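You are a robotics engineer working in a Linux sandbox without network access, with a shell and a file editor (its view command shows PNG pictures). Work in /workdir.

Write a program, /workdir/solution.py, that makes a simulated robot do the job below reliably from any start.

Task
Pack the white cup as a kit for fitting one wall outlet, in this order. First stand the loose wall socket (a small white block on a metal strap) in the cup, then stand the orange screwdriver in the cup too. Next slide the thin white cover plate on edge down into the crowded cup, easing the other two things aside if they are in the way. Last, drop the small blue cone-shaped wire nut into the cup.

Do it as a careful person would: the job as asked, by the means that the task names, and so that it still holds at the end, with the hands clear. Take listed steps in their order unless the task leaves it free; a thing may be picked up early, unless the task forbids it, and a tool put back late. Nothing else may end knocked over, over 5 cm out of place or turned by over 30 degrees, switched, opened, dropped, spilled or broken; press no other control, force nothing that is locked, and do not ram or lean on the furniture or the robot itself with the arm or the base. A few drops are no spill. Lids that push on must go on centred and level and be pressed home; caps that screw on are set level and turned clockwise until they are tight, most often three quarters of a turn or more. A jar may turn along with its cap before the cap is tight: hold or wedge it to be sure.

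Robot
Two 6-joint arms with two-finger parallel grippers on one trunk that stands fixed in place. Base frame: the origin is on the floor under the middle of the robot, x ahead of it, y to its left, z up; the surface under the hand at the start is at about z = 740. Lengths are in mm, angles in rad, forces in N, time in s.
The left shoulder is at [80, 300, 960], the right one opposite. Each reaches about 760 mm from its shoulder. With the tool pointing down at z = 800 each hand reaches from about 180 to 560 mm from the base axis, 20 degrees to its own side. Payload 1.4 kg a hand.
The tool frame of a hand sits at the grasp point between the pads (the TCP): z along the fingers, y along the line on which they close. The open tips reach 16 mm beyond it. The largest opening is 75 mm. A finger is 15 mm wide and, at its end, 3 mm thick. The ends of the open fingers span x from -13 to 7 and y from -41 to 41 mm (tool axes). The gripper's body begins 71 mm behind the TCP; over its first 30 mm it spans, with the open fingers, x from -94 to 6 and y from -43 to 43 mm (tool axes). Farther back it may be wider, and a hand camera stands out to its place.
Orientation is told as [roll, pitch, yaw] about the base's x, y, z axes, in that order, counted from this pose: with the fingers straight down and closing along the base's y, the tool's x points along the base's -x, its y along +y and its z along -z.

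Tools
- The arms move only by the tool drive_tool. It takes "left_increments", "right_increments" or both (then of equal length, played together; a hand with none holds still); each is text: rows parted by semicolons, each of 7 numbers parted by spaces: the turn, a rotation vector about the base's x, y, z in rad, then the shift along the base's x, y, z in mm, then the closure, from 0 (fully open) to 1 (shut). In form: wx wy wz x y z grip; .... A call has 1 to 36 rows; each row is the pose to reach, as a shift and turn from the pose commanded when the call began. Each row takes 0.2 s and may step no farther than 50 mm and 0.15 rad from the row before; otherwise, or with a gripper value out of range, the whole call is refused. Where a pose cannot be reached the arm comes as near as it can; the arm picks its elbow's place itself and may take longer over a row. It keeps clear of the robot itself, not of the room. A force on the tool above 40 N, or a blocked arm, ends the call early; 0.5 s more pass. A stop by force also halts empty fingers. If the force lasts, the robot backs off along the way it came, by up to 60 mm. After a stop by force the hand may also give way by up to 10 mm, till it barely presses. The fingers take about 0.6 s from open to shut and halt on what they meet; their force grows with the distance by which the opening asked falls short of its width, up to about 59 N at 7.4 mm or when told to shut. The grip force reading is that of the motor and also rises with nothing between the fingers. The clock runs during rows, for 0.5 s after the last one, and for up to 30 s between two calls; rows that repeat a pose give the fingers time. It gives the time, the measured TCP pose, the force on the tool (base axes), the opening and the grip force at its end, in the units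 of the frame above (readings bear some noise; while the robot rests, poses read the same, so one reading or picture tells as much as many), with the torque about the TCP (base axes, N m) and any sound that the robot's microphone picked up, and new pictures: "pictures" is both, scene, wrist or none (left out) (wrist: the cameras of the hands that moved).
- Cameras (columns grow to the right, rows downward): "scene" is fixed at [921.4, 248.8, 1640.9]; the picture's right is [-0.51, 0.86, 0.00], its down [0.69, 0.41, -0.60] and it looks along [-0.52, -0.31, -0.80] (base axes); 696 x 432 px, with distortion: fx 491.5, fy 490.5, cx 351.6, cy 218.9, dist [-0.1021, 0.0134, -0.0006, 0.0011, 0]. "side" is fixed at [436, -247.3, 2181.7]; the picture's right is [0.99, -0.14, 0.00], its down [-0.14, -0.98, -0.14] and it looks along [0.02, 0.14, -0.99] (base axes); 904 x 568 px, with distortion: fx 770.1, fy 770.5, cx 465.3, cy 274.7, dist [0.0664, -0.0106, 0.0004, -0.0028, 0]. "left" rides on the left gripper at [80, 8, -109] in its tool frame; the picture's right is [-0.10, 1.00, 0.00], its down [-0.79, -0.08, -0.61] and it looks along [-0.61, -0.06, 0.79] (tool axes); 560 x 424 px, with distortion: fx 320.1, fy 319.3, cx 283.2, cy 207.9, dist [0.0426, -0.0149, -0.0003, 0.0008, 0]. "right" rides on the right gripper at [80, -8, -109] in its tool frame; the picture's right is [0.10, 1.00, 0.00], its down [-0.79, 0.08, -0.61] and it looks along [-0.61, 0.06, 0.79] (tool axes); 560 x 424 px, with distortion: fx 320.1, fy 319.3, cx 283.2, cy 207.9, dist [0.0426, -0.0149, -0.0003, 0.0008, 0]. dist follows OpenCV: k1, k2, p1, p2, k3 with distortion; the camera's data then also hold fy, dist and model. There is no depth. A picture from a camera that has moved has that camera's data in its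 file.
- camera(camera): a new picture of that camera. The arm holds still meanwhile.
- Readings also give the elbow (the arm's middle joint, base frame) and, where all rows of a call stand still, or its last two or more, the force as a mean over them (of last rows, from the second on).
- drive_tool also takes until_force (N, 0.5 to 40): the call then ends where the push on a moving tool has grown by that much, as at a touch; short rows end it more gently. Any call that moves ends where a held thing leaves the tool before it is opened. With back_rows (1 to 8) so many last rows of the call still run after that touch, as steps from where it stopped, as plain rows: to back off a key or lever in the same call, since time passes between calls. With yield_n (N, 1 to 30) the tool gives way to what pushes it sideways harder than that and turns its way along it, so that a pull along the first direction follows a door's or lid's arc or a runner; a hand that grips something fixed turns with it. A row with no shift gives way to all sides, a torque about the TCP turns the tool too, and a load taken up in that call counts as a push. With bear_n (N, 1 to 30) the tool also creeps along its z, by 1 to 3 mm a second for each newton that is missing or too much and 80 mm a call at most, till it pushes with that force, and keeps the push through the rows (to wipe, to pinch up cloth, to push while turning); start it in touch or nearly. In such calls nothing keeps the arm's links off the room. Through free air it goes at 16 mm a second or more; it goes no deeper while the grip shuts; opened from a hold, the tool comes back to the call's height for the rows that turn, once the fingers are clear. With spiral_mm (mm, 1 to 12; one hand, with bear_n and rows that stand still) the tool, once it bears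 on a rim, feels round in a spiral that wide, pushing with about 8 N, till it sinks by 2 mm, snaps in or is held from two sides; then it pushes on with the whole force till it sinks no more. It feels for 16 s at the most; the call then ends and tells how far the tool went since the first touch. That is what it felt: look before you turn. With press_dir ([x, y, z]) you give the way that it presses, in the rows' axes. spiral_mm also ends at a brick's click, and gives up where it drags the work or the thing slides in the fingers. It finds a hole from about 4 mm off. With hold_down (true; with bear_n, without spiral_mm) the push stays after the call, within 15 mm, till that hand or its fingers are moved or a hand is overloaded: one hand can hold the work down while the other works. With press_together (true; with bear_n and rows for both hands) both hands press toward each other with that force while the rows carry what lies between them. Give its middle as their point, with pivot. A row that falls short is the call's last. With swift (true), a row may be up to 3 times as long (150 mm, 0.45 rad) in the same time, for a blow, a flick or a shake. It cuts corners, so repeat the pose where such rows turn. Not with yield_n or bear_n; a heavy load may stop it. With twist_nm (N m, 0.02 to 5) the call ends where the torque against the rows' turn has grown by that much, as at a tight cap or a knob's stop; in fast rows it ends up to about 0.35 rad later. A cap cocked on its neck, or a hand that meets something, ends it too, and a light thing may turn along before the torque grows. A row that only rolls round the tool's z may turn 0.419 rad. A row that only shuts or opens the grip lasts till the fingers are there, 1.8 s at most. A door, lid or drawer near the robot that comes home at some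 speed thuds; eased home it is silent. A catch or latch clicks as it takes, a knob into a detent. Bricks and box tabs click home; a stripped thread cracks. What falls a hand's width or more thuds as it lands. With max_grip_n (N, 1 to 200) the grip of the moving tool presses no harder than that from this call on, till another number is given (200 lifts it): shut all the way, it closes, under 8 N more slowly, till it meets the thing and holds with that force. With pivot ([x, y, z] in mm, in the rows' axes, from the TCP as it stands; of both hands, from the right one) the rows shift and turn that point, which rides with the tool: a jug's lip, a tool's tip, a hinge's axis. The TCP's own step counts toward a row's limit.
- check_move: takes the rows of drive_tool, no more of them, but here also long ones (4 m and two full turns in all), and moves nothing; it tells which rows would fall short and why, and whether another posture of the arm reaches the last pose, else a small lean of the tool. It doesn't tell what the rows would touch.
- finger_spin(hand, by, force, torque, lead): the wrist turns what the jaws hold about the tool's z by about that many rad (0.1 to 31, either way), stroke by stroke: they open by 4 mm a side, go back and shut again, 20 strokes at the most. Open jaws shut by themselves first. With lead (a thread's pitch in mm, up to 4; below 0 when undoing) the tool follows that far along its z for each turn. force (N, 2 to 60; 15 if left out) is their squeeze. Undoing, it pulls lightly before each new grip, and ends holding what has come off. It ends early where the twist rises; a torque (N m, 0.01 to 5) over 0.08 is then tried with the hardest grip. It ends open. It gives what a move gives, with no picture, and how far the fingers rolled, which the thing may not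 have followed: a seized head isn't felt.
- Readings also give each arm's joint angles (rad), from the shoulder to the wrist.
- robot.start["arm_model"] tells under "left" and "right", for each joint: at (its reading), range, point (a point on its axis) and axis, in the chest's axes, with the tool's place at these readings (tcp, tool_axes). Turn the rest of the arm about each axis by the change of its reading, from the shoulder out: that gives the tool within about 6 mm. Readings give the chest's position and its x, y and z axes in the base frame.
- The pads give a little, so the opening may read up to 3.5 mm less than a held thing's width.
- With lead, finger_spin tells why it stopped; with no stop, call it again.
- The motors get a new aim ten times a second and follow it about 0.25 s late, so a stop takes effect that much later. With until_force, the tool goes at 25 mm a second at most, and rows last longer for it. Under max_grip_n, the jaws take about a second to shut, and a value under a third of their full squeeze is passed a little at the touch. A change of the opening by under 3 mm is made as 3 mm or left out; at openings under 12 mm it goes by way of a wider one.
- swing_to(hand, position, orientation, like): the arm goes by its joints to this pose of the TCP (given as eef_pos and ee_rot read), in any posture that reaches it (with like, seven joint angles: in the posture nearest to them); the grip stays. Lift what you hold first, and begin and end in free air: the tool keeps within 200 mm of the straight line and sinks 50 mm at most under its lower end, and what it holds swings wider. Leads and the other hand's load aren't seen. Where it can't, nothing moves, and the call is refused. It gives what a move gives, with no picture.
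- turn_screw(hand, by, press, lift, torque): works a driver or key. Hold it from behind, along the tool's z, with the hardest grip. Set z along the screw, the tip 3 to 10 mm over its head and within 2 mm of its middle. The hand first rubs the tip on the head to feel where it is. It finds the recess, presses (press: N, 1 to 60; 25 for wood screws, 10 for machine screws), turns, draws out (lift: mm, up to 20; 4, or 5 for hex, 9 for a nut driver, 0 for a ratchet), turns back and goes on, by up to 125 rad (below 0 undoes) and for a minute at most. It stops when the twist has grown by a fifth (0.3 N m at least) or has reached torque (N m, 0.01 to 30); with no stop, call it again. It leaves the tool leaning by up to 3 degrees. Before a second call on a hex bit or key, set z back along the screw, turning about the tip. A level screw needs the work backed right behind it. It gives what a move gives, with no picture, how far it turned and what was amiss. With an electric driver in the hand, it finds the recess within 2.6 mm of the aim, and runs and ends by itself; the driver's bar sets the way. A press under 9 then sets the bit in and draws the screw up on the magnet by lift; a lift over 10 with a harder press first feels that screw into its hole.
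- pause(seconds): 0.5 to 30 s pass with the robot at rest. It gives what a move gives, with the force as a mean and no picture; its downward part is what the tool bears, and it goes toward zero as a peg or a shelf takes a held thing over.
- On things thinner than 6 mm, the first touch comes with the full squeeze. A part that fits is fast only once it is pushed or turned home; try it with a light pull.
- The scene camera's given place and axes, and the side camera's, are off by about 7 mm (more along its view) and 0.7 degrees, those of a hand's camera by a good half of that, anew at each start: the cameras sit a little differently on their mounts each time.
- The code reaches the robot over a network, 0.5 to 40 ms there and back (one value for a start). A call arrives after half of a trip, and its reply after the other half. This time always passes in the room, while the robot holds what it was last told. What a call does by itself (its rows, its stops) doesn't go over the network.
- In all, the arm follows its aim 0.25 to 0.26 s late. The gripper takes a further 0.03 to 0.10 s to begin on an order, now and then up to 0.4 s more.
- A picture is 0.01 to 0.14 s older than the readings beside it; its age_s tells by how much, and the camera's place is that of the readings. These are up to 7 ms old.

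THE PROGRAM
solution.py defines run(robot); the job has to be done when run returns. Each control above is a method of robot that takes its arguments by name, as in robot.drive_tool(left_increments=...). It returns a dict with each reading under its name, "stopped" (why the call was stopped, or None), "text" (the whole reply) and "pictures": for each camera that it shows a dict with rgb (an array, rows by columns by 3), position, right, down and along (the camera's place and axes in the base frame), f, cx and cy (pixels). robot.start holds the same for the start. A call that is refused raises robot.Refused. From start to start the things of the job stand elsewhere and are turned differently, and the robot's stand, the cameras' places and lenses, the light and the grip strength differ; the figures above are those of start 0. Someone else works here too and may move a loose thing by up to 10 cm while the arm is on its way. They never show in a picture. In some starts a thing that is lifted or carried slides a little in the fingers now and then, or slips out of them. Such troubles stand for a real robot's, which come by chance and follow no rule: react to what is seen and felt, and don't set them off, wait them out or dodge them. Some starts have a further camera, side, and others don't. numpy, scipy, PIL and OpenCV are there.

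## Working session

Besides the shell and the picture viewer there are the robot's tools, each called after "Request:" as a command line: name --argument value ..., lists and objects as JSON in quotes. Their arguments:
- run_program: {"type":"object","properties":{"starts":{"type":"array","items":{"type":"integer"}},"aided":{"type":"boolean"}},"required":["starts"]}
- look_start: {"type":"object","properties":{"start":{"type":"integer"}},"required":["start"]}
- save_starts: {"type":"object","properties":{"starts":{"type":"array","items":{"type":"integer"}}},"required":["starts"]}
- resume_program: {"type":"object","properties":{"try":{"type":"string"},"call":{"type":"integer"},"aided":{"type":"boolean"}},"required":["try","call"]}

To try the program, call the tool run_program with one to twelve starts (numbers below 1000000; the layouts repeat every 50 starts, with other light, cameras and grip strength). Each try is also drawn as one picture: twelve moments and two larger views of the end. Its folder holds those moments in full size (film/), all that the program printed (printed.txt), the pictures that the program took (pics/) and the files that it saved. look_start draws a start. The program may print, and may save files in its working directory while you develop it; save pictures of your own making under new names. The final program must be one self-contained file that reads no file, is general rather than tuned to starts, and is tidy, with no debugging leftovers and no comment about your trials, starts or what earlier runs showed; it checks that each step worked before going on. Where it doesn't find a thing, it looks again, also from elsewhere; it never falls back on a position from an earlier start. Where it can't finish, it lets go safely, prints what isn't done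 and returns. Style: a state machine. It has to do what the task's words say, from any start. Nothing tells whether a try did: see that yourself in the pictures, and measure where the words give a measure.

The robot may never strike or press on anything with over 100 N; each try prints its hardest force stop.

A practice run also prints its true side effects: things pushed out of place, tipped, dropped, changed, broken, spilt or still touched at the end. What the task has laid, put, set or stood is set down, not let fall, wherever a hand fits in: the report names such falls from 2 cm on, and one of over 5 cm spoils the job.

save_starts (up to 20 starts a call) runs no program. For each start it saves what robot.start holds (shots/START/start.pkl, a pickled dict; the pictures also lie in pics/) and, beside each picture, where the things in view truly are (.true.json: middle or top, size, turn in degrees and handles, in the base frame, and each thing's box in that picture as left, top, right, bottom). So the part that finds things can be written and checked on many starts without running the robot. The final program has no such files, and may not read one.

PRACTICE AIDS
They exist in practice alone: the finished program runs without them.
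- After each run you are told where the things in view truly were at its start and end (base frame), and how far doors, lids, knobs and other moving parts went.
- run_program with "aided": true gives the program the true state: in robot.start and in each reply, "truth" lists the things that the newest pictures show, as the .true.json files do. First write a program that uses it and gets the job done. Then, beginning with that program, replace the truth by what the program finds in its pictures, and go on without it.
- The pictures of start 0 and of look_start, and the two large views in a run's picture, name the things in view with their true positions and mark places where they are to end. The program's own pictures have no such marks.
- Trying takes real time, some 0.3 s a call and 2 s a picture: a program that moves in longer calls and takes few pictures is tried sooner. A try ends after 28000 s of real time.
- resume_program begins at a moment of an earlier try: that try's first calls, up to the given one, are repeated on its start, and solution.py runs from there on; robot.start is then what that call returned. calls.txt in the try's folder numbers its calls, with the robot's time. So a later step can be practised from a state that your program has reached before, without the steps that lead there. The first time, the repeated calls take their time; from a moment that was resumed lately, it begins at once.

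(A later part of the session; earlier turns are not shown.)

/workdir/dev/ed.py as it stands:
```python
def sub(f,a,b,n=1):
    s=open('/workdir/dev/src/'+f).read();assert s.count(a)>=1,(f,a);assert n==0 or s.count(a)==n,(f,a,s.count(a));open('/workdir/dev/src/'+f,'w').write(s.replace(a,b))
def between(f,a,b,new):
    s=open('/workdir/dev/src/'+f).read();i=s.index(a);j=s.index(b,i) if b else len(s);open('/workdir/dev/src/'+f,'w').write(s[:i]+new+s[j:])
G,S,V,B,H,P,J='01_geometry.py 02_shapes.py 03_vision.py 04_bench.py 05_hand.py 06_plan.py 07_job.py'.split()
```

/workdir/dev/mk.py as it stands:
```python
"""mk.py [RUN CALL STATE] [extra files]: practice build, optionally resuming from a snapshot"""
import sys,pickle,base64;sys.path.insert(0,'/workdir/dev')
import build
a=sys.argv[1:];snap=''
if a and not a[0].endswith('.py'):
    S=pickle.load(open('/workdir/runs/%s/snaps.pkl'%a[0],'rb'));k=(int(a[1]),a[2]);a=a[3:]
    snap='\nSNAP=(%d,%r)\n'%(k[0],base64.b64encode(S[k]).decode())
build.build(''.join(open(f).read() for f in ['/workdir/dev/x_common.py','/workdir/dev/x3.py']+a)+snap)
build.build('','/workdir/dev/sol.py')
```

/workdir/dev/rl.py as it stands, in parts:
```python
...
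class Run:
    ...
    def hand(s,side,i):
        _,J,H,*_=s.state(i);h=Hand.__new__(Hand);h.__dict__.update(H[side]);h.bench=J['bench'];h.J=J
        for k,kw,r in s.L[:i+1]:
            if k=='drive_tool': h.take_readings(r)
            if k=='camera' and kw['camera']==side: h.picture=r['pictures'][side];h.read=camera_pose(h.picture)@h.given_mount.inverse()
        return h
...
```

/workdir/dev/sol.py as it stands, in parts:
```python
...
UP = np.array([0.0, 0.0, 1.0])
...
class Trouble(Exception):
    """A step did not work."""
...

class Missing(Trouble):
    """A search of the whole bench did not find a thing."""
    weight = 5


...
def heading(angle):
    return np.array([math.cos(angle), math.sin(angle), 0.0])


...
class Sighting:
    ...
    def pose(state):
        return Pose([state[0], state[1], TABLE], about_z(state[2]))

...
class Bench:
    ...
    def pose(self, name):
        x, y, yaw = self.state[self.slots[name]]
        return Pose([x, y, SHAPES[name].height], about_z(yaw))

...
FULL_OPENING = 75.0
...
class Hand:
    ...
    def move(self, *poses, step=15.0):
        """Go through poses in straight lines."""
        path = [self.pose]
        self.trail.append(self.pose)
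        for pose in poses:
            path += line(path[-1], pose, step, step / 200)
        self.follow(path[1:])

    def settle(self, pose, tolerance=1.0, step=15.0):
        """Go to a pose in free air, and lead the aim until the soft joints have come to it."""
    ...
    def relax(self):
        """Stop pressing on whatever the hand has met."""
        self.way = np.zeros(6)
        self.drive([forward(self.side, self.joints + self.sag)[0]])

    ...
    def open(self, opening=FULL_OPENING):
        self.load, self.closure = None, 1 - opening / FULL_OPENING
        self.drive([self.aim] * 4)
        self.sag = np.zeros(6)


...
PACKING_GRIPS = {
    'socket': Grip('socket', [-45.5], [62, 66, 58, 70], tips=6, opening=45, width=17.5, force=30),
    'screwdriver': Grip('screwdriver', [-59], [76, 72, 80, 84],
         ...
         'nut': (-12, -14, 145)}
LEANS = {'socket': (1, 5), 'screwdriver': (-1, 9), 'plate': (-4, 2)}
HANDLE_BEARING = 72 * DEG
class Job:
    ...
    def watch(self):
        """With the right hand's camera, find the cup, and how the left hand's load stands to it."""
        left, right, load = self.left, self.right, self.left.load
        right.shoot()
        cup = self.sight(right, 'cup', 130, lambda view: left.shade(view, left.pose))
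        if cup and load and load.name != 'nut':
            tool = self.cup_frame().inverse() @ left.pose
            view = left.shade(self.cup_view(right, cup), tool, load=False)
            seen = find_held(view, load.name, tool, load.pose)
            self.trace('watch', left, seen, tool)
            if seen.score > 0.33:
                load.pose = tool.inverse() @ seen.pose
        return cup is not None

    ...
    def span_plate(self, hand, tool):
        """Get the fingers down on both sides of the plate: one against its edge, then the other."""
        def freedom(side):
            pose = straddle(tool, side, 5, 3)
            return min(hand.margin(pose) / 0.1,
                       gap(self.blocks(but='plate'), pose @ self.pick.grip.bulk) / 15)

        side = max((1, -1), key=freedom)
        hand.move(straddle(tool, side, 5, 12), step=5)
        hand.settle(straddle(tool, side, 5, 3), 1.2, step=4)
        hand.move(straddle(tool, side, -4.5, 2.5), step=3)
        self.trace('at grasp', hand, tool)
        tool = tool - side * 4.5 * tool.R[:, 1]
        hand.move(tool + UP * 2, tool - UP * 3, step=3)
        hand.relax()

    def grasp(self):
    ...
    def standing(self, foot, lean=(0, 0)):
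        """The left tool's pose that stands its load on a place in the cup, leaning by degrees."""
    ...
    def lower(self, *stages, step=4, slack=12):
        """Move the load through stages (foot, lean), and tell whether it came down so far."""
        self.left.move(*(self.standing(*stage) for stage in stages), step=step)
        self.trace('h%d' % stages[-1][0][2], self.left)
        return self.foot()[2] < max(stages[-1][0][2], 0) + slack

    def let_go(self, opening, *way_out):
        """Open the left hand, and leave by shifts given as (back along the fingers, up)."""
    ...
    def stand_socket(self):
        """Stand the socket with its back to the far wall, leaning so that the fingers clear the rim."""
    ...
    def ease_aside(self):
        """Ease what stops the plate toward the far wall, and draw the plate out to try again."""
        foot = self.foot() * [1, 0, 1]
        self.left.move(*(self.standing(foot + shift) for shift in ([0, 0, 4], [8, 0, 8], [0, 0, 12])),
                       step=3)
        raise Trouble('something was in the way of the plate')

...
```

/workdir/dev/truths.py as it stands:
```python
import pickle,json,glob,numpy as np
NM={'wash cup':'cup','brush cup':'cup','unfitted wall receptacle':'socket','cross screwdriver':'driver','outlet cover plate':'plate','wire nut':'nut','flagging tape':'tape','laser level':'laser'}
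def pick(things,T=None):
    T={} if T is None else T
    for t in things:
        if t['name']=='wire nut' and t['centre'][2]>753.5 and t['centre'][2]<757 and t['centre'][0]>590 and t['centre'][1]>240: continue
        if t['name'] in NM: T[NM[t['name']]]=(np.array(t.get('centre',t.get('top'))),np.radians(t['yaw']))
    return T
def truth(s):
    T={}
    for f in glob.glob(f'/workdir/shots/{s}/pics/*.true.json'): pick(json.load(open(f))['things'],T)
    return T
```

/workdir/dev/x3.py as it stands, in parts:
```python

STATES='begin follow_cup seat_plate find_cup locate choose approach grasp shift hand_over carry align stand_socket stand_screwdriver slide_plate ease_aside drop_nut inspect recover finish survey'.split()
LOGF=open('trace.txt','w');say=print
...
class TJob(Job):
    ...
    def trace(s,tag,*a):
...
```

```bash
cd /workdir; for r in 025_start22 025_start7 025_start4 025_start0; do echo == $r; grep -E " (h[0-9]+|down|inspect|swept|hover|watch|choose) " runs/$r/trace.txt | sed -e 's/cup err/ce/; s/  */ /g; s/\[ /[/g' | grep -v "^ *[0-9]* [0-9]*s" | cut -c1-190 | head -48; done
```

```text
== 025_start22
 #11 choose 1.23 ('left', array([-51., 0., 13.]), 70) None
 #29 watch 0.62/0.88 [4.7 -0.5 0.2] [-0.2 -3.6 3.5] mid [15.5 -0.7 187.5] lean -3.9 ce [3.7 -0.5] | soc [13 -3 189] t94
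 #32 hover foot [3 0 129] mid [11 0 181] ce [3.7 -0.5] | soc [8 -2 181] t90
 #35 h16 foot [7 2 16] mid [18 2 67] ce [3.7 -0.5] | soc [14 1 64] t84
 #36 down foot [13 3 2] mid [23 3 54] ce [3.7 -0.5] | soc [19 3 51] t85
 #41 inspect 0.68/0.50 mid [22. 0. 52.] lean [4. -0.] ce [2.2 -0.9] | soc [20 2 51] t84
 #44 choose 1.29 ('right', array([-7., 0., 4.]), 90) None
 #73 watch 0.70/0.64 [-4. -0.3 -3.7] [0.1 0.8 -0. ] mid [-23.3 -0.8 230.3] lean 0.9 ce [3.3 1.1] | scr [-22 -4 227] t88 h[-25 -4 283] b-175
 #77 hover foot [-17 0 129] mid [-17 0 231] ce [3.3 1.1] | scr [-17 -4 226] t87 h[-20 -3 283] b169 | soc [20 2 51] t84
 #79 h13 foot [-28 3 15] mid [-18 3 116] ce [3.3 1.1] | scr [-19 2 113] t93 h[-17 2 169] b23 | soc [20 2 51] t84
 #80 swept foot [0 -1 13] mid [1 0 115] ce [3.3 1.1] | scr [-1 -1 111] t87 h[-4 -1 167] b169 | soc [19 2 51] t84
 #81 h14 foot [-5 20 13] mid [7 -18 107] ce [3.3 1.1] | scr [5 -16 103] t94 h[9 -38 155] b-80 | soc [19 2 51] t84
 #83 down foot [0 27 7] mid [12 -17 98] ce [3.3 1.1] | scr [10 -15 94] t94 h[12 -39 145] b-84 | soc [19 2 51] t84
 #88 inspect 0.79/0.66 mid [11. -16. 88.] lean [4. -27.] ce [2.4 3.3] | scr [9 -14 89] t92 h[14 -42 138] b-81 | soc [19 2 51] t84
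 #90 choose 1.37 ('left', array([-55., 0., 17.]), 66) None
 #110 watch 0.43/0.88 [3.3 0.2 -3.1] [-0.2 0.6 0.4] mid [-19.6 1.3 188.8] lean 0.4 ce [3. 1.4] | pla [-21 -1 190] t90
 #113 hover foot [-24 0 129] mid [-24 0 186] ce [3. 1.4] | pla [-27 -2 186] t90 | scr [9 -14 89] t92 h[14 -42 138] b-81 | soc [19 2 51] t84
 #117 h119 foot [-8 -3 119] mid [-8 7 176] ce [3. 1.4] | pla [-11 5 175] t90 | scr [9 -14 89] t92 h[14 -42 138] b-81 | soc [19 2 51] t84
 #118 h103 foot [-8 -4 104] mid [-8 6 160] ce [3. 1.4] | pla [-11 5 160] t90 | scr [9 -14 89] t92 h[14 -42 138] b-81 | soc [19 2 51] t84
 #119 h75 foot [-7 0 77] mid [-7 0 134] ce [3. 1.4] | pla [-10 1 134] t90 | scr [9 -14 89] t92 h[14 -42 138] b-81 | soc [19 2 51] t84
 #120 h48 foot [-6 0 49] mid [-7 0 106] ce [3. 1.4] | pla [-11 1 106] t91 | scr [9 -14 89] t92 h[14 -42 138] b-81 | soc [19 2 51] t84
 #121 h25 foot [-4 1 26] mid [-6 2 83] ce [2.1 1. ] | pla [-11 1 82] t92 | scr [9 -14 89] t92 h[13 -42 138] b-83 | soc [19 2 51] t84
 #125 down foot [1 1 6] mid [-2 1 63] ce [0.8 1.6] | pla [-9 1 62] t93 | scr [9 -14 89] t90 h[10 -43 138] b-90 | soc [19 1 51] t83
 #130 inspect 0.48/0.12 mid [-14. -1. 57.] lean [-8. 0.] ce [1.9 -0.4] | pla [-13 0 57] t98 | scr [9 -15 89] t90 h[8 -43 138] b-92 | soc [18 0 51] t82
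 #132 choose 1.14 ('left', array([-4., 0., 12.]), 75) None
 #154 hover foot [-12 13 144] mid [-12 13 144] ce [2.6 0.5] | nut [-15 11 146] t77 | pla [-13 0 57] t98 | scr [9 -15 89] t90 h[8 -43 138] b-92 | soc [18 0 51] t82
 #156 down foot [2 21 123] mid [2 21 123] ce [2.6 0.5] | nut [0 18 124] t76 | pla [-13 0 57] t98 | scr [9 -15 89] t90 h[8 -43 138] b-92 | soc [18 0 51] t82
 #161 inspect None ce [1.8 -0.2] | nut [3 31 28] t152 | pla [-13 0 57] t97 | scr [9 -15 89] t90 h[8 -43 138] b-92 | soc [19 -1 51] t82
== 025_start7
 #11 choose 1.37 ('left', array([-53., 0., 14.]), 62) None
 #28 watch 0.71/0.88 [-2.8 -0.2 -2.8] [0.6 0.2 3.2] mid [8.7 1.6 182.4] lean 0.4 ce [2.1 -0.6] | soc [8 1 184] t90
 #32 hover foot [4 -1 128] mid [11 -1 180] ce [2.1 -0.6] | soc [10 -3 180] t91
 #36 h16 foot [8 -1 16] mid [18 -1 67] ce [2.1 -0.6] | soc [20 -1 67] t87
 #37 down foot [9 -1 1] mid [20 -1 52] ce [2.1 -0.6] | soc [21 -1 53] t87
 #42 inspect 0.63/0.30 mid [26. -2. 52.] lean [2. 1.] ce [1.1 0.6] | soc [22 -2 51] t86
 #45 choose 1.25 ('right', array([-7., 0., 4.]), 90) None
 #75 watch 0.78/0.63 [-3.1 0.1 -1.8] [-0. -0.2 -0. ] mid [-20.3 -1.4 233.8] lean -0.3 ce [1.2 1.1] | scr [-18 -2 231] t86 h[-23 -2 287] b174
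 #81 hover foot [-17 0 128] mid [-17 0 230] ce [1.2 1.1] | scr [-15 -2 226] t87 h[-19 -2 283] b167 | soc [22 -2 51] t86
 #85 h13 foot [-27 6 15] mid [-17 6 117] ce [1.2 1.1] | scr [-13 3 114] t92 h[-11 2 170] b-25 | soc [22 -2 51] t86
 #86 swept foot [2 3 15] mid [2 3 117] ce [1.2 1.1] | scr [7 2 113] t86 h[2 2 170] b-174 | soc [22 -2 51] t86
 #88 h14 foot [-8 -24 15] mid [5 16 108] ce [1.2 1.1] | scr [9 11 106] t94 h[12 33 158] b81 | soc [22 -2 51] t86
 #90 down foot [-8 -29 4] mid [6 16 94] ce [1.2 1.1] | scr [9 12 91] t95 h[14 37 142] b80 | soc [22 -2 51] t86
 #95 inspect 0.77/0.53 mid [11. 16. 92.] lean [9. 28.] ce [1.7 0.8] | scr [11 15 88] t98 h[16 41 138] b79 | soc [22 -2 51] t86
 #99 choose 1.07 ('left', array([-55., 0., 17.]), 66) None
 #101 choose 1.37 ('left', array([-55., 0., 17.]), 66) None
 #119 watch 0.62/0.87 [0.7 0.1 -6.4] [0.4 0.5 -0.9] mid [-23.3 -0.2 182.5] lean 0.7 ce [2.5 1.2] | pla [-23 0 183] t89
 #122 hover foot [-24 0 128] mid [-24 0 185] ce [2.5 1.2] | pla [-25 0 186] t90 | scr [11 15 88] t98 h[16 41 138] b79 | soc [22 -2 51] t86
 #128 h119 foot [-9 2 118] mid [-9 -7 174] ce [2.5 1.2] | pla [-9 -10 174] t90 | scr [11 15 88] t98 h[16 41 138] b79 | soc [22 -2 51] t86
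 #129 h103 foot [-8 3 105] mid [-9 -7 161] ce [2.5 1.2] | pla [-8 -9 162] t90 | scr [11 15 88] t98 h[16 41 138] b79 | soc [22 -2 51] t86
 #130 h75 foot [-8 -1 77] mid [-8 -1 134] ce [2.2 2.1] | pla [-8 -3 135] t90 | scr [10 16 88] t98 h[15 42 138] b79 | soc [22 -1 51] t86
 #131 h48 foot [-6 0 51] mid [-7 0 108] ce [1.2 1.8] | pla [-8 -3 109] t90 | scr [11 15 88] t97 h[17 41 138] b77 | soc [22 -2 51] t86
 #132 h25 foot [-5 -1 28] mid [-7 -1 85] ce [-1.3 2.9] | pla [-10 -2 85] t91 | scr [11 15 88] t96 h[15 42 138] b82 | soc [22 -2 51] t86
 #134 down foot [-2 -1 1] mid [-4 -1 58] ce [-3. 4.5] | pla [-9 0 58] t91 | scr [10 16 89] t95 h[11 43 138] b88 | soc [22 1 51] t86
 #139 inspect 0.52/0.12 mid [-14. -2. 57.] lean [-6. 0.] ce [2.4 1.3] | pla [-13 0 57] t96 | scr [11 16 89] t95 h[12 43 138] b88 | soc [22 1 51] t86
 #141 choose 1.39 ('left', array([9., 0., 10.]), 125) None
 #161 hover foot [-13 -13 143] mid [-13 -13 143] ce [2.3 1. ] | nut [-15 -15 146] t26 | pla [-13 0 57] t96 | scr [11 16 89] t95 h[12 43 138] b88 | soc [22 1 51] t86
 #164 down foot [3 -21 124] mid [3 -21 124] ce [2.3 1. ] | nut [1 -22 127] t26 | pla [-13 0 57] t96 | scr [11 16 89] t95 h[12 43 138] b88 | soc [22 1 51] t86
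 #169 inspect None ce [3.1 4. ] | nut [17 -24 12] t0 | pla [-13 0 57] t96 | scr [11 16 89] t95 h[12 43 138] b88 | soc [22 1 51] t86
== 025_start4
 #11 choose 0.56 ('left', array([-3., 0., 9.]), 80) [433. 370. 752.3]
 #29 choose 1.37 ('left', array([-53., 0., 14.]), 62) None
 #43 watch 0.55/0.89 [-2.4 0.6 -1.2] [0.9 -1.2 2.3] mid [9.1 -0.6 185.5] lean -1.5 ce [3.8 0.2] | soc [8 -1 185] t92
 #46 hover foot [3 0 128] mid [10 0 180] ce [3.8 0.2] | soc [9 -1 179] t90
 #52 h16 foot [7 2 16] mid [17 1 67] ce [3.8 0.2] | soc [16 2 66] t86
 #53 down foot [12 5 1] mid [22 4 52] ce [3.8 0.2] | soc [21 4 52] t87
 #58 inspect 0.67/0.49 mid [23. 4. 52.] lean [3. -0.] ce [4.4 -0.7] | soc [21 3 52] t87
 #61 choose 1.28 ('right', array([-7., 0., 4.]), 90) None
 #88 watch 0.66/0.63 [-4.3 0.6 1.5] [-0.1 -0.9 -0. ] mid [-20.9 -0. 238.9] lean -1.0 ce [1.8 1. ] | scr [-18 -2 235] t86 h[-24 -2 291] b177
 #94 hover foot [-19 -1 128] mid [-18 -1 230] ce [1.8 1. ] | scr [-17 -3 224] t87 h[-21 -2 280] b165 | soc [21 3 52] t87
 #96 h13 foot [-30 -1 13] mid [-19 -1 114] ce [1.8 1. ] | scr [-18 -2 108] t93 h[-16 -1 164] b19 | soc [21 3 52] t87
 #97 swept foot [2 0 13] mid [2 0 115] ce [1.8 1. ] | scr [3 -2 108] t87 h[-1 -1 165] b165 | soc [21 3 52] t87
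 #99 h14 foot [-7 23 14] mid [6 -16 107] ce [1.8 1. ] | scr [6 -16 100] t97 h[10 -38 152] b-82 | soc [21 3 52] t87
 #101 down foot [-2 30 7] mid [10 -16 98] ce [1.8 1. ] | scr [10 -14 91] t97 h[13 -40 141] b-83 | soc [21 3 52] t87
 #106 inspect 0.76/0.64 mid [7. -18. 91.] lean [7. -28.] ce [2.8 1.9] | scr [8 -15 89] t94 h[10 -43 138] b-86 | soc [21 3 52] t87
 #108 choose 1.22 ('left', array([-56., 0., 17.]), 62) None
 #128 choose 1.21 ('left', array([-53., 0., 16.]), 70) None
 #148 watch 0.29/0.84 [-2.9 1. -5.2] [0.3 0.7 -2.5] mid [-25.6 0.7 186.4] lean 0.6 ce [2.7 2.3] | pla [-25 1 187] t89
 #154 hover foot [-23 0 128] mid [-23 0 185] ce [2.7 2.3] | pla [-26 1 180] t89 | scr [8 -15 89] t94 h[10 -43 138] b-86 | soc [21 3 52] t87
 #160 h119 foot [-8 -4 121] mid [-9 6 177] ce [2.7 2.3] | pla [-11 8 172] t89 | scr [8 -15 89] t94 h[10 -43 138] b-86 | soc [21 3 52] t87
 #161 h103 foot [-10 -3 102] mid [-10 7 158] ce [2.7 2.3] | pla [-12 8 153] t89 | scr [8 -15 89] t94 h[10 -43 138] b-86 | soc [21 3 52] t87
 #162 h75 foot [-9 -2 73] mid [-9 -2 130] ce [2.7 2.3] | pla [-11 2 125] t89 | scr [8 -15 89] t94 h[10 -43 138] b-86 | soc [21 3 52] t87
 #163 h48 foot [-8 0 47] mid [-9 0 104] ce [2.7 2.3] | pla [-11 1 99] t90 | scr [8 -15 89] t94 h[10 -43 138] b-86 | soc [21 3 52] t87
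 #164 h25 foot [-6 0 24] mid [-8 0 81] ce [2.7 2.3] | pla [-10 1 75] t91 | scr [9 -15 89] t93 h[10 -43 138] b-88 | soc [21 4 52] t87
 #178 watch 0.28/0.85 [-3.7 0.9 -7. ] [0.3 0.8 -2.6] mid [-30.6 0.4 182.6] lean 1.1 ce [1.8 0.8] | pla [-32 0 183] t89
 #184 hover foot [-24 0 127] mid [-24 0 184] ce [1.8 0.8] | pla [-27 -1 180] t89 | scr [12 -15 89] t96 h[12 -42 139] b-90 | soc [21 3 51] t86
 #188 h119 foot [-8 -3 119] mid [-8 7 175] ce [1.8 0.8] | pla [-11 8 170] t89 | scr [12 -15 89] t96 h[12 -42 139] b-90 | soc [21 3 51] t86
 #189 h103 foot [-8 -3 103] mid [-8 7 159] ce [1.8 0.8] | pla [-11 7 154] t89 | scr [12 -15 89] t96 h[12 -42 139] b-90 | soc [21 3 51] t86
 #190 h75 foot [-9 -1 75] mid [-9 -1 132] ce [1.8 0.8] | pla [-12 0 126] t89 | scr [12 -15 89] t96 h[12 -42 139] b-90 | soc [21 3 51] t86
 #191 h48 foot [-8 -1 47] mid [-9 -1 104] ce [1.8 0.8] | pla [-12 0 98] t90 | scr [12 -15 89] t96 h[12 -42 139] b-90 | soc [21 3 51] t86
 #192 h25 foot [-6 0 24] mid [-8 0 81] ce [1.8 0.8] | pla [-9 0 75] t91 | scr [12 -15 89] t96 h[12 -42 139] b-90 | soc [21 3 51] t86
 #202 watch 0.30/0.86 [-2.3 1. -3.8] [0.3 1. -2.4] mid [-32.3 -1.3 184.1] lean 1.7 ce [3.5 2.4] | pla [-32 0 184] t88
 #206 hover foot [-24 0 128] mid [-24 0 185] ce [3.5 2.4] | pla [-27 0 180] t89 | scr [13 -14 89] t96 h[15 -41 139] b-86 | soc [22 4 52] t87
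 #214 h119 foot [-9 -2 117] mid [-9 8 174] ce [3.5 2.4] | pla [-10 8 169] t89 | scr [13 -14 89] t96 h[15 -41 139] b-86 | soc [22 4 52] t87
 #215 h103 foot [-11 -3 100] mid [-10 7 157] ce [3.5 2.4] | pla [-12 8 152] t88 | scr [13 -14 89] t96 h[15 -41 139] b-86 | soc [22 4 52] t87
 #216 h75 foot [-11 -1 73] mid [-10 0 130] ce [3.8 1.5] | pla [-12 1 124] t88 | scr [13 -14 89] t95 h[14 -42 139] b-88 | soc [22 3 52] t87
 #217 h48 foot [-10 -1 45] mid [-10 -1 102] ce [3.8 1.5] | pla [-11 1 96] t89 | scr [13 -14 89] t95 h[14 -42 139] b-88 | soc [22 3 52] t87
 #218 h25 foot [-7 -1 23] mid [-9 -1 80] ce [3.8 1.5] | pla [-9 0 74] t90 | scr [12 -15 89] t95 h[13 -42 139] b-88 | soc [22 4 52] t87
 #230 watch 0.30/0.86 [4.5 0.8 -7.5] [0.3 -6.4 -3.3] mid [-16.9 1.9 184.3] lean -6.7 ce [1.5 1.2] | pla [-17 1 186] t97
 #234 hover foot [-24 0 129] mid [-24 0 186] ce [1.5 1.2] | pla [-20 1 180] t97 | scr [11 -15 89] t89 h[10 -43 138] b-92 | soc [21 3 52] t87
 #239 h119 foot [-9 -3 119] mid [-9 7 175] ce [-0.4 3.7] | pla [-7 9 170] t96 | scr [15 -13 89] t96 h[18 -39 139] b-84 | soc [21 5 52] t87
 #240 h103 foot [-4 -4 110] mid [-5 6 166] ce [-2. 5.3] | pla [-5 11 161] t97 | scr [17 -12 90] t98 h[22 -39 139] b-80 | soc [22 6 52] t86
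 #241 h75 foot [-6 -2 78] mid [-7 -2 135] ce [-3. 4.9] | pla [-10 3 129] t95 | scr [16 -12 89] t99 h[21 -38 139] b-78 | soc [21 7 52] t87
 #242 h48 foot [-5 0 51] mid [-6 0 108] ce [-3. 4.9] | pla [-9 3 102] t96 | scr [16 -12 89] t99 h[21 -38 139] b-78 | soc [21 7 52] t87
 #243 h25 foot [-4 -1 28] mid [-6 0 85] ce [-6.4 2.7] | pla [-12 1 78] t97 | scr [15 -13 89] t97 h[18 -40 139] b-84 | soc [22 5 52] t87
 #254 watch 0.30/0.86 [2.2 0.8 -5.8] [-0. -3.7 -3.2] mid [-38.2 -0.1 184.7] lean -3.7 ce [1.9 1.6] | pla [-39 0 186] t94
 #259 watch 0.33/0.86 [2.4 1.2 -6.5] [0.6 -3.8 -3.3] mid [-22. 0.3 184.3] lean -4.1 ce [2. 1.8] | pla [-22 1 185] t94
 #262 hover foot [-24 0 127] mid [-24 0 184] ce [2. 1.8] | pla [-23 2 178] t94 | scr [11 -14 89] t89 h[9 -42 138] b-94 | soc [22 2 52] t87
== 025_start0
 #11 choose 0.93 ('left', array([5., 0., 8.]), 110) [583.1 250. 752.3]
 #13 choose 0.93 ('left', array([5., 0., 8.]), 110) [583.1 250. 752.3]
 #33 choose 1.37 ('left', array([-51., 0., 13.]), 70) None
 #46 watch 0.78/0.88 [0.5 -1.3 -2. ] [-0.3 0.9 3.8] mid [9.9 -1. 184. ] lean 1.0 ce [5.5 -0.7] | soc [8 -2 185] t90
 #50 hover foot [3 1 129] mid [10 0 181] ce [5.5 -0.7] | soc [8 -4 180] t91
 #54 h16 foot [2 -2 15] mid [16 -2 66] ce [5.5 -0.7] | soc [14 -3 67] t84
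 #55 down foot [4 -2 -1] mid [17 -3 50] ce [5.5 -0.7] | soc [15 -3 51] t84
 #60 inspect 0.55/0.14 mid [3. 0. 37.] lean [33. -13.] ce [4.4 -2. ] | soc [4 -1 36] t49
 #63 choose 1.26 ('right', array([-7., 0., 4.]), 90) None
 #92 watch 0.63/0.64 [-3.6 -0.4 -4.5] [-0. 2.9 -0. ] mid [-22. -0.4 230.4] lean 3.1 ce [4.4 -0.4] | scr [-22 -6 227] t88 h[-25 -5 283] b161
 #94 hover foot [-19 0 129] mid [-18 0 231] ce [4.4 -0.4] | scr [-18 -6 227] t86 h[-23 -5 283] b169 | soc [4 -1 36] t49
 #97 h13 foot [-24 10 21] mid [-14 9 122] ce [1.7 0.6] | scr [-18 6 120] t90 h[-18 6 177] b0 | soc [4 -1 36] t49
 #98 swept foot [0 0 12] mid [1 0 114] ce [-19.7 5.8] | scr [-26 5 111] t87 h[-29 6 167] b172 | soc [5 -1 36] t49
 #103 h14 foot [-5 -23 16] mid [7 17 109] ce [-17.8 13.4] | scr [-17 25 108] t92 h[-14 48 160] b83 | soc [4 0 36] t49
 #105 down foot [-5 -31 10] mid [8 13 101] ce [-12. 10.6] | scr [-10 21 98] t92 h[-7 45 149] b84 | soc [5 -1 36] t49
 #110 inspect 0.72/0.53 mid [6. 22. 90.] lean [5. 25.] ce [3.2 -1.2] | scr [-10 20 98] t93 h[-7 46 149] b83 | soc [5 -1 36] t49
 #112 choose 0.98 ('right', array([3., 0., 14.]), 100) [481.8 -20. 743. ]
 #131 choose 1.37 ('left', array([-53., 0., 16.]), 70) None
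 #150 watch 0.73/0.88 [0.8 -0.4 -8.1] [-0.3 0.2 0.8] mid [-23.9 -1.5 181.1] lean 0.5 ce [3.2 -0.7] | pla [-26 -6 183] t90
 #154 hover foot [-24 0 127] mid [-24 0 184] ce [3.2 -0.7] | pla [-26 -5 184] t90 | scr [-10 20 98] t93 h[-7 46 149] b83 | soc [5 -1 36] t49
 #161 h119 foot [-8 2 119] mid [-8 -7 175] ce [-3. 0.7] | pla [-17 -8 176] t90 | scr [-4 20 98] t95 h[4 45 148] b72 | soc [4 0 36] t49
 #162 h103 foot [-8 4 105] mid [-8 -6 162] ce [-3. 0.7] | pla [-18 -9 162] t89 | scr [-4 22 97] t95 h[4 46 147] b72 | soc [4 0 36] t49
 #163 h75 foot [-3 2 84] mid [-5 2 141] ce [-3.4 1.6] | pla [-17 0 141] t89 | scr [-1 22 96] t96 h[8 47 146] b71 | soc [4 0 36] t50
 #170 watch 0.64/0.88 [-3.5 0.3 -0.8] [0.3 2.6 0.2] mid [-29.8 -0.7 191.4] lean 2.5 ce [2.8 0.1] | pla [-32 -3 193] t88
 #176 hover foot [-24 0 129] mid [-24 0 186] ce [2.8 0.1] | pla [-26 -4 186] t90 | scr [2 22 96] t97 h[15 46 146] b62 | soc [5 -1 36] t50
 #181 h119 foot [-9 4 120] mid [-9 -6 176] ce [2.8 0.1] | pla [-12 -8 176] t90 | scr [2 22 96] t97 h[15 46 146] b62 | soc [5 -1 36] t50
 #182 h103 foot [-9 3 102] mid [-9 -7 158] ce [2.8 0.1] | pla [-12 -8 159] t89 | scr [3 22 96] t99 h[16 45 146] b60 | soc [5 -1 36] t50
 #183 h75 foot [-9 2 74] mid [-9 2 131] ce [2.4 1. ] | pla [-13 -1 132] t89 | scr [4 22 96] t99 h[17 46 146] b62 | soc [6 -1 37] t50
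 #184 h48 foot [1 3 66] mid [-2 3 122] ce [1.5 0.5] | pla [-12 0 124] t87 | scr [5 21 95] t106 h[20 43 145] b55 | soc [5 -1 37] t50
 #193 watch 0.59/0.88 [-7.9 -0.1 0.2] [0.4 8. 0.5] mid [-18.5 -1.2 188.6] lean 8.3 ce [3.3 0.7] | pla [-20 -4 190] t82
 #199 hover foot [-24 1 130] mid [-24 1 187] ce [3.3 0.7] | pla [-26 -1 188] t90 | scr [7 21 94] t107 h[24 43 144] b52 | soc [5 0 37] t50
 #206 h119 foot [-9 2 119] mid [-9 -8 175] ce [3.3 0.7] | pla [-11 -10 176] t90 | scr [7 21 94] t107 h[24 43 144] b52 | soc [5 0 37] t50
 #207 h103 foot [-8 2 104] mid [-8 -8 160] ce [3.3 0.7] | pla [-10 -9 161] t90 | scr [7 21 94] t107 h[24 43 144] b52 | soc [5 0 37] t50
 #208 h75 foot [-8 2 76] mid [-8 1 133] ce [3.3 0.7] | pla [-10 -2 134] t90 | scr [8 20 94] t107 h[24 42 144] b52 | soc [6 -1 37] t50
 #209 h48 foot [0 3 63] mid [-3 2 120] ce [-0.3 1.2] | pla [-13 1 121] t89 | scr [9 20 94] t108 h[26 40 144] b50 | soc [6 -1 37] t51
 #216 watch 0.54/0.88 [-5.8 0.3 1.4] [0.5 4.4 -0.3] mid [-23.3 0.3 192.1] lean 4.4 ce [2.9 0.3] | pla [-24 -1 192] t85
 #219 hover foot [-23 0 128] mid [-23 0 185] ce [2.9 0.3] | pla [-24 -1 184] t90 | scr [10 19 94] t107 h[28 39 144] b48 | soc [6 -1 37] t51
 #224 h119 foot [-8 4 119] mid [-8 -6 176] ce [2.9 0.3] | pla [-10 -9 175] t90 | scr [10 19 94] t107 h[28 39 144] b48 | soc [6 -1 37] t51
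 #225 h103 foot [-7 3 105] mid [-7 -7 161] ce [2.9 0.3] | pla [-9 -10 160] t90 | scr [10 19 94] t107 h[28 39 144] b48 | soc [6 -1 37] t51
 #226 h75 foot [-8 0 77] mid [-8 0 134] ce [3.4 1.7] | pla [-9 -2 134] t90 | scr [10 20 94] t107 h[28 39 143] b46 | soc [5 0 37] t51
 #227 h48 foot [-1 1 63] mid [-4 1 120] ce [-1.5 2.6] | pla [-12 0 120] t90 | scr [12 18 93] t108 h[33 35 143] b39 | soc [6 -1 37] t51
 #234 watch 0.52/0.87 [-3.8 0.1 0.3] [0.3 3.9 0.1] mid [-23.2 2.4 191.5] lean 3.9 ce [2.9 0. ] | pla [-25 0 191] t86
 #240 hover foot [-23 2 128] mid [-23 2 185] ce [2.9 0. ] | pla [-25 -1 184] t89 | scr [14 17 93] t107 h[35 33 143] b37 | soc [6 -1 37] t51
 #243 h119 foot [-8 2 119] mid [-9 -8 175] ce [2.9 0. ] | pla [-10 -11 174] t90 | scr [14 17 93] t107 h[35 33 143] b37 | soc [6 -1 37] t51
 #244 h103 foot [-9 3 104] mid [-9 -6 160] ce [2.9 0. ] | pla [-10 -10 159] t89 | scr [14 17 93] t107 h[35 33 143] b37 | soc [6 -1 37] t51
 #245 h75 foot [-7 2 77] mid [-8 1 134] ce [2.5 0.9] | pla [-9 -1 133] t90 | scr [13 17 93] t107 h[34 33 143] b37 | soc [5 -1 37] t51
 #246 h48 foot [-3 3 58] mid [-5 2 115] ce [0.3 1. ] | pla [-13 0 114] t88 | scr [13 16 93] t107 h[35 31 143] b35 | soc [6 -1 37] t51
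 #253 watch 0.56/0.86 [-3.5 -0.1 -1. ] [-0.2 5.2 -0.2] mid [-24.6 0.7 190.5] lean 4.8 ce [2.9 0. ] | pla [-27 -3 191] t85
```

```bash
cd /workdir; for v in 016 023; do echo == $v; sed -n '/def stand_socket/,/def drop_nut/p' dev/src_$v/07_job.py; done 2>&1 | head -120; nproc; free -g | head -2
```

```text
== 016
    def stand_socket(self):
        """Stand the socket with its back against the far wall."""
        self.left.move(self.standing((5, -1, 80)), step=10)
        self.left.settle(self.standing((7, -2, 20), (1, 0)), 1.5, step=10)
        self.trace('h20', self.left)
        if not self.lower(((12, -2, 12), (2, 0)), ((11, -2, -2), (3, 0)), step=3):
            raise Trouble('the socket did not reach the floor of the cup')
        return self.let_go(30, (10, 22), (60, 50))

    def stand_screwdriver(self):
        """Stand the screwdriver across the cup, in front of the socket, with its neck on the rim."""
        way = heading(HANDLE_BEARING)
        self.left.move(self.standing((-7, 0, 50)), step=12)
        self.left.settle(self.standing(-24 * way + UP * 14, 24 * way), 1.5, step=10)
        self.trace('h14', self.left)
        if not self.lower((-29 * way + UP * 7, 27 * way), (-30 * way - UP * 1, 27.5 * way), step=3):
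            raise Trouble('the screwdriver did not reach the floor of the cup')
        self.handle = self.facing + self.side * HANDLE_BEARING
        return self.let_go(FULL_OPENING, (40, 0), (80, 10))

    def slide_plate(self):
        """Put the plate in corner first, and slide it down along the screwdriver."""
        self.left.settle(self.standing((-22, 3, 119), (0, -10)), 1.2)
        self.left.settle(self.standing((-9, 3, 119), (0, -10)), 1.2, step=5)
        self.trace('h119', self.left)
        for stages in ((((-9, 3, 103), (0, -10)),),
                       (((-9, -3, 103), (0, -10)), ((-9, -3, 93), (0, -9)), ((-9, 0, 75), (0, 0))),
                       (((-8, 0, 48), (-1, 0)),), (((-7, 0, 25), (-2, 0)),), (((-5, 0, 2), (-2, 0)),)):
            if not self.lower(*stages):
                return self.ease_aside
        return self.let_go(FULL_OPENING, (20, 4), (70, 25))

    def ease_aside(self):
        """Ease what stops the plate toward the far wall, and draw the plate out to try again."""
        foot = self.foot() * [1, 0, 1]
        self.left.move(*(self.standing(foot + shift) for shift in ([0, 0, 4], [8, 0, 8], [0, 0, 12])),
                       step=3)
        raise Trouble('something was in the way of the plate')

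    def drop_nut(self):
== 023
    def stand_socket(self):
        """Stand the socket with its back to the far wall, leaning so that the fingers clear the rim."""
        slant = math.degrees(math.acos(self.left.load.pose.R[2, 0]))
        lean = min(max(4, slant - 64), 8)
        x = 14 - 1.5 * lean
        self.left.move(self.standing((3, -1, 80), (1, 0)), step=10)
        self.left.settle(self.standing((x - 1, -2, 16), (lean, 0)), 1.5, step=10)
        self.trace('h16', self.left)
        if not self.lower(((x, -2, -3), (lean, 0)), step=3):
            raise Trouble('the socket did not reach the floor of the cup')
        return self.let_go(30, (10, 22), (60, 50))

    def stand_screwdriver(self):
        """Stand the screwdriver across the cup, in front of the socket, with its neck on the rim.

        On the way its tip sweeps the floor, which sets the socket up again if its foot has slid out.
        """
        way = heading(HANDLE_BEARING)
        sweep = heading(self.side * bearing(-self.packed['socket'].R[:, 2]))
        self.left.settle(self.standing(-25 * sweep + UP * 50, (5, 0)), 1.5, step=12)
        if not self.lower(*((-30 * sweep + UP * z, (6, 0)) for z in (30, 13))):
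            raise Trouble('something was in the way of the screwdriver')
        self.left.move(self.standing((1, 0, 13)), step=4)
        self.trace('swept', self.left)
        self.left.settle(self.standing(-24 * way + UP * 14, 24 * way), 2.0, step=8)
        self.trace('h14', self.left)
        if not self.lower((-29 * way + UP * 7, 27 * way), (-30 * way - UP * 1, 27.5 * way), step=3):
            raise Trouble('the screwdriver did not reach the floor of the cup')
        self.left.relax()
        return self.let_go(FULL_OPENING, (40, 0), (80, 10))

    def slide_plate(self):
        """Put the plate in corner first, and slide it down along the screwdriver."""
        self.left.settle(self.standing((-22, 3, 119), (0, -10)), 1.2)
        self.left.settle(self.standing((-9, 3, 119), (0, -10)), 1.2, step=5)
        self.trace('h119', self.left)
        for stages in ((((-9, 3, 103), (0, -10)),),
                       (((-9, -3, 103), (0, -10)), ((-9, -3, 93), (0, -9)), ((-9, 0, 75), (0, 0))),
                       (((-8, 0, 48), (-1, 0)),), (((-7, 0, 25), (-2, 0)),), (((-5, 0, 2), (-2, 0)),)):
            if not self.lower(*stages):
                return self.ease_aside
        self.left.relax()
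        return self.let_go(FULL_OPENING, (20, 4), (70, 25))

    def ease_aside(self):
        """Ease what stops the plate toward the far wall, and draw the plate out to try again."""
        foot = self.foot() * [1, 0, 1]
        self.left.move(*(self.standing(foot + shift) for shift in ([0, 0, 4], [8, 0, 8], [0, 0, 12])),
                       step=3)
        raise Trouble('something was in the way of the plate')

    def drop_nut(self):
2
               total        used        free      shared  buff/cache   available
Mem:               3           0           3           0           0           3
```

```bash
cd /workdir; cp -r dev/src dev/src_025; cat > /tmp/e.py <<'EOF'
exec(open('/workdir/dev/ed.py').read())
between(J,'    def stand_socket(self):','    def ease_aside(self):','''    def stand_socket(self):
        """Stand the socket nearly upright against the far wall, for its foot slides if it leans."""
        slant = math.degrees(math.acos(self.left.load.pose.R[2, 0]))
        lean = min(max(3, slant - 68), 8)
        wall = 17 - 1.5 * lean
        self.left.move(self.standing((3, -1, 80), (1, 0)), step=10)
        self.left.settle(self.standing((wall - 4, -2, 16), (lean, 0)), 1.5, step=10)
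        self.trace('h16', self.left)
        if not self.lower(*(((wall + 2, -2, z), (lean, 0)) for z in (9, -3)), step=3):
            raise Blocked('the socket did not reach the floor of the cup')
        return self.let_go(30, (10, 22), (60, 50))

    def stand_screwdriver(self):
        """Stand the screwdriver across the cup, in front of the socket, with its neck on the rim."""
        way = heading(HANDLE_BEARING)
        self.left.move(self.standing((-14, 0, 50)), step=12)
        self.left.settle(self.standing(-24 * way + UP * 14, 24 * way), 2.0, step=8)
        self.trace('h14', self.left)
        if not self.lower((-29 * way + UP * 7, 27 * way), (-30 * way - UP * 1, 27.5 * way), step=3):
            raise Blocked('the screwdriver did not reach the floor of the cup')
        self.left.relax()
        return self.let_go(FULL_OPENING, (40, 0), (80, 10))

    def slide_plate(self):
        """Put the plate in corner first, and slide it down till the fingers are on the rim."""
        self.left.settle(self.standing((-22, 3, 119), (0, -10)), 1.2)
        self.left.settle(self.standing((-9, 3, 119), (0, -10)), 1.2, step=5)
        self.trace('h119', self.left)
        for stages in ((((-9, 3, 103), (0, -10)),),
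                       (((-9, -3, 103), (0, -10)), ((-9, -3, 93), (0, -9)), ((-9, 0, 75), (0, 0))),
                       (((-8, 0, 48), (-1, 0)),), (((-6, 0, 25), (-2, 0)),)):
            if not self.lower(*stages, slack=8):
                return self.ease_aside
        if not self.lower(((-4, 0, 14), (-2, 0)), ((-4, 0, 3), (-2, 0)), step=3, slack=13):
            return self.ease_aside
        self.left.relax()
        return self.let_go(FULL_OPENING, (20, 4), (70, 25))

''')
sub(J,"raise Trouble('something was in the way of the plate')","raise Blocked('something was in the way of the plate')")
sub(J,"if seen.score > 0.33:","if seen.score > 0.22:")
sub(J,"LEANS = {'socket': (1, 5),","LEANS = {'socket': (1, 4),")
sub(G,'''class Missing(Trouble):''','''class Blocked(Trouble):
    """A thing did not go down into the cup, and each try may push the cup a little."""
    weight = 3


class Missing(Trouble):''')
sub(P,"[62, 66, 58, 70], tips=6","[62, 65, 58, 68, 71], tips=6")
sub(J,'''        hand.move(tool + UP * 2, tool - UP * 3, step=3)
        hand.relax()
''','''        hand.move(tool + UP * 2, tool - UP * 4, step=3)
''')
EOF
python3 /tmp/e.py; sed -i 's/ seat_plate / /' dev/x3.py; python3 dev/mk.py; timeout 550 python3 dev/t_plan.py 0 4 22 35 33 2>&1 | tail -20
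```

```text
(array([-0.3, -0.3,  2. ,  1. ,  1.6,  0. ]), np.float64(0.5244873959156215)) 212.5407475752287
 0 cup 685,-1 side +1 | soc 1.00 l ->527,250 | scr 1.26 r | pla 0.98 r ->477,-20 | nut 1.40 l
 4 cup 448,171 side -1 | soc 0.49 l ->416,370 | scr 1.28 r | pla 1.27 l | nut 1.40 l
22 cup 530,104 side -1 | soc 0.93 l ->354,250 | scr 1.29 r | pla 1.37 l | nut 1.14 l
35 cup 491,100 side +1 | soc 1.26 l | scr 1.27 r | pla 0.53 l ->440,250 | nut 1.39 l
33 cup 672,43 side +1 | soc 1.16 l | scr 1.18 r | pla 0.97 l ->498,10 | nut 1.40 l
```

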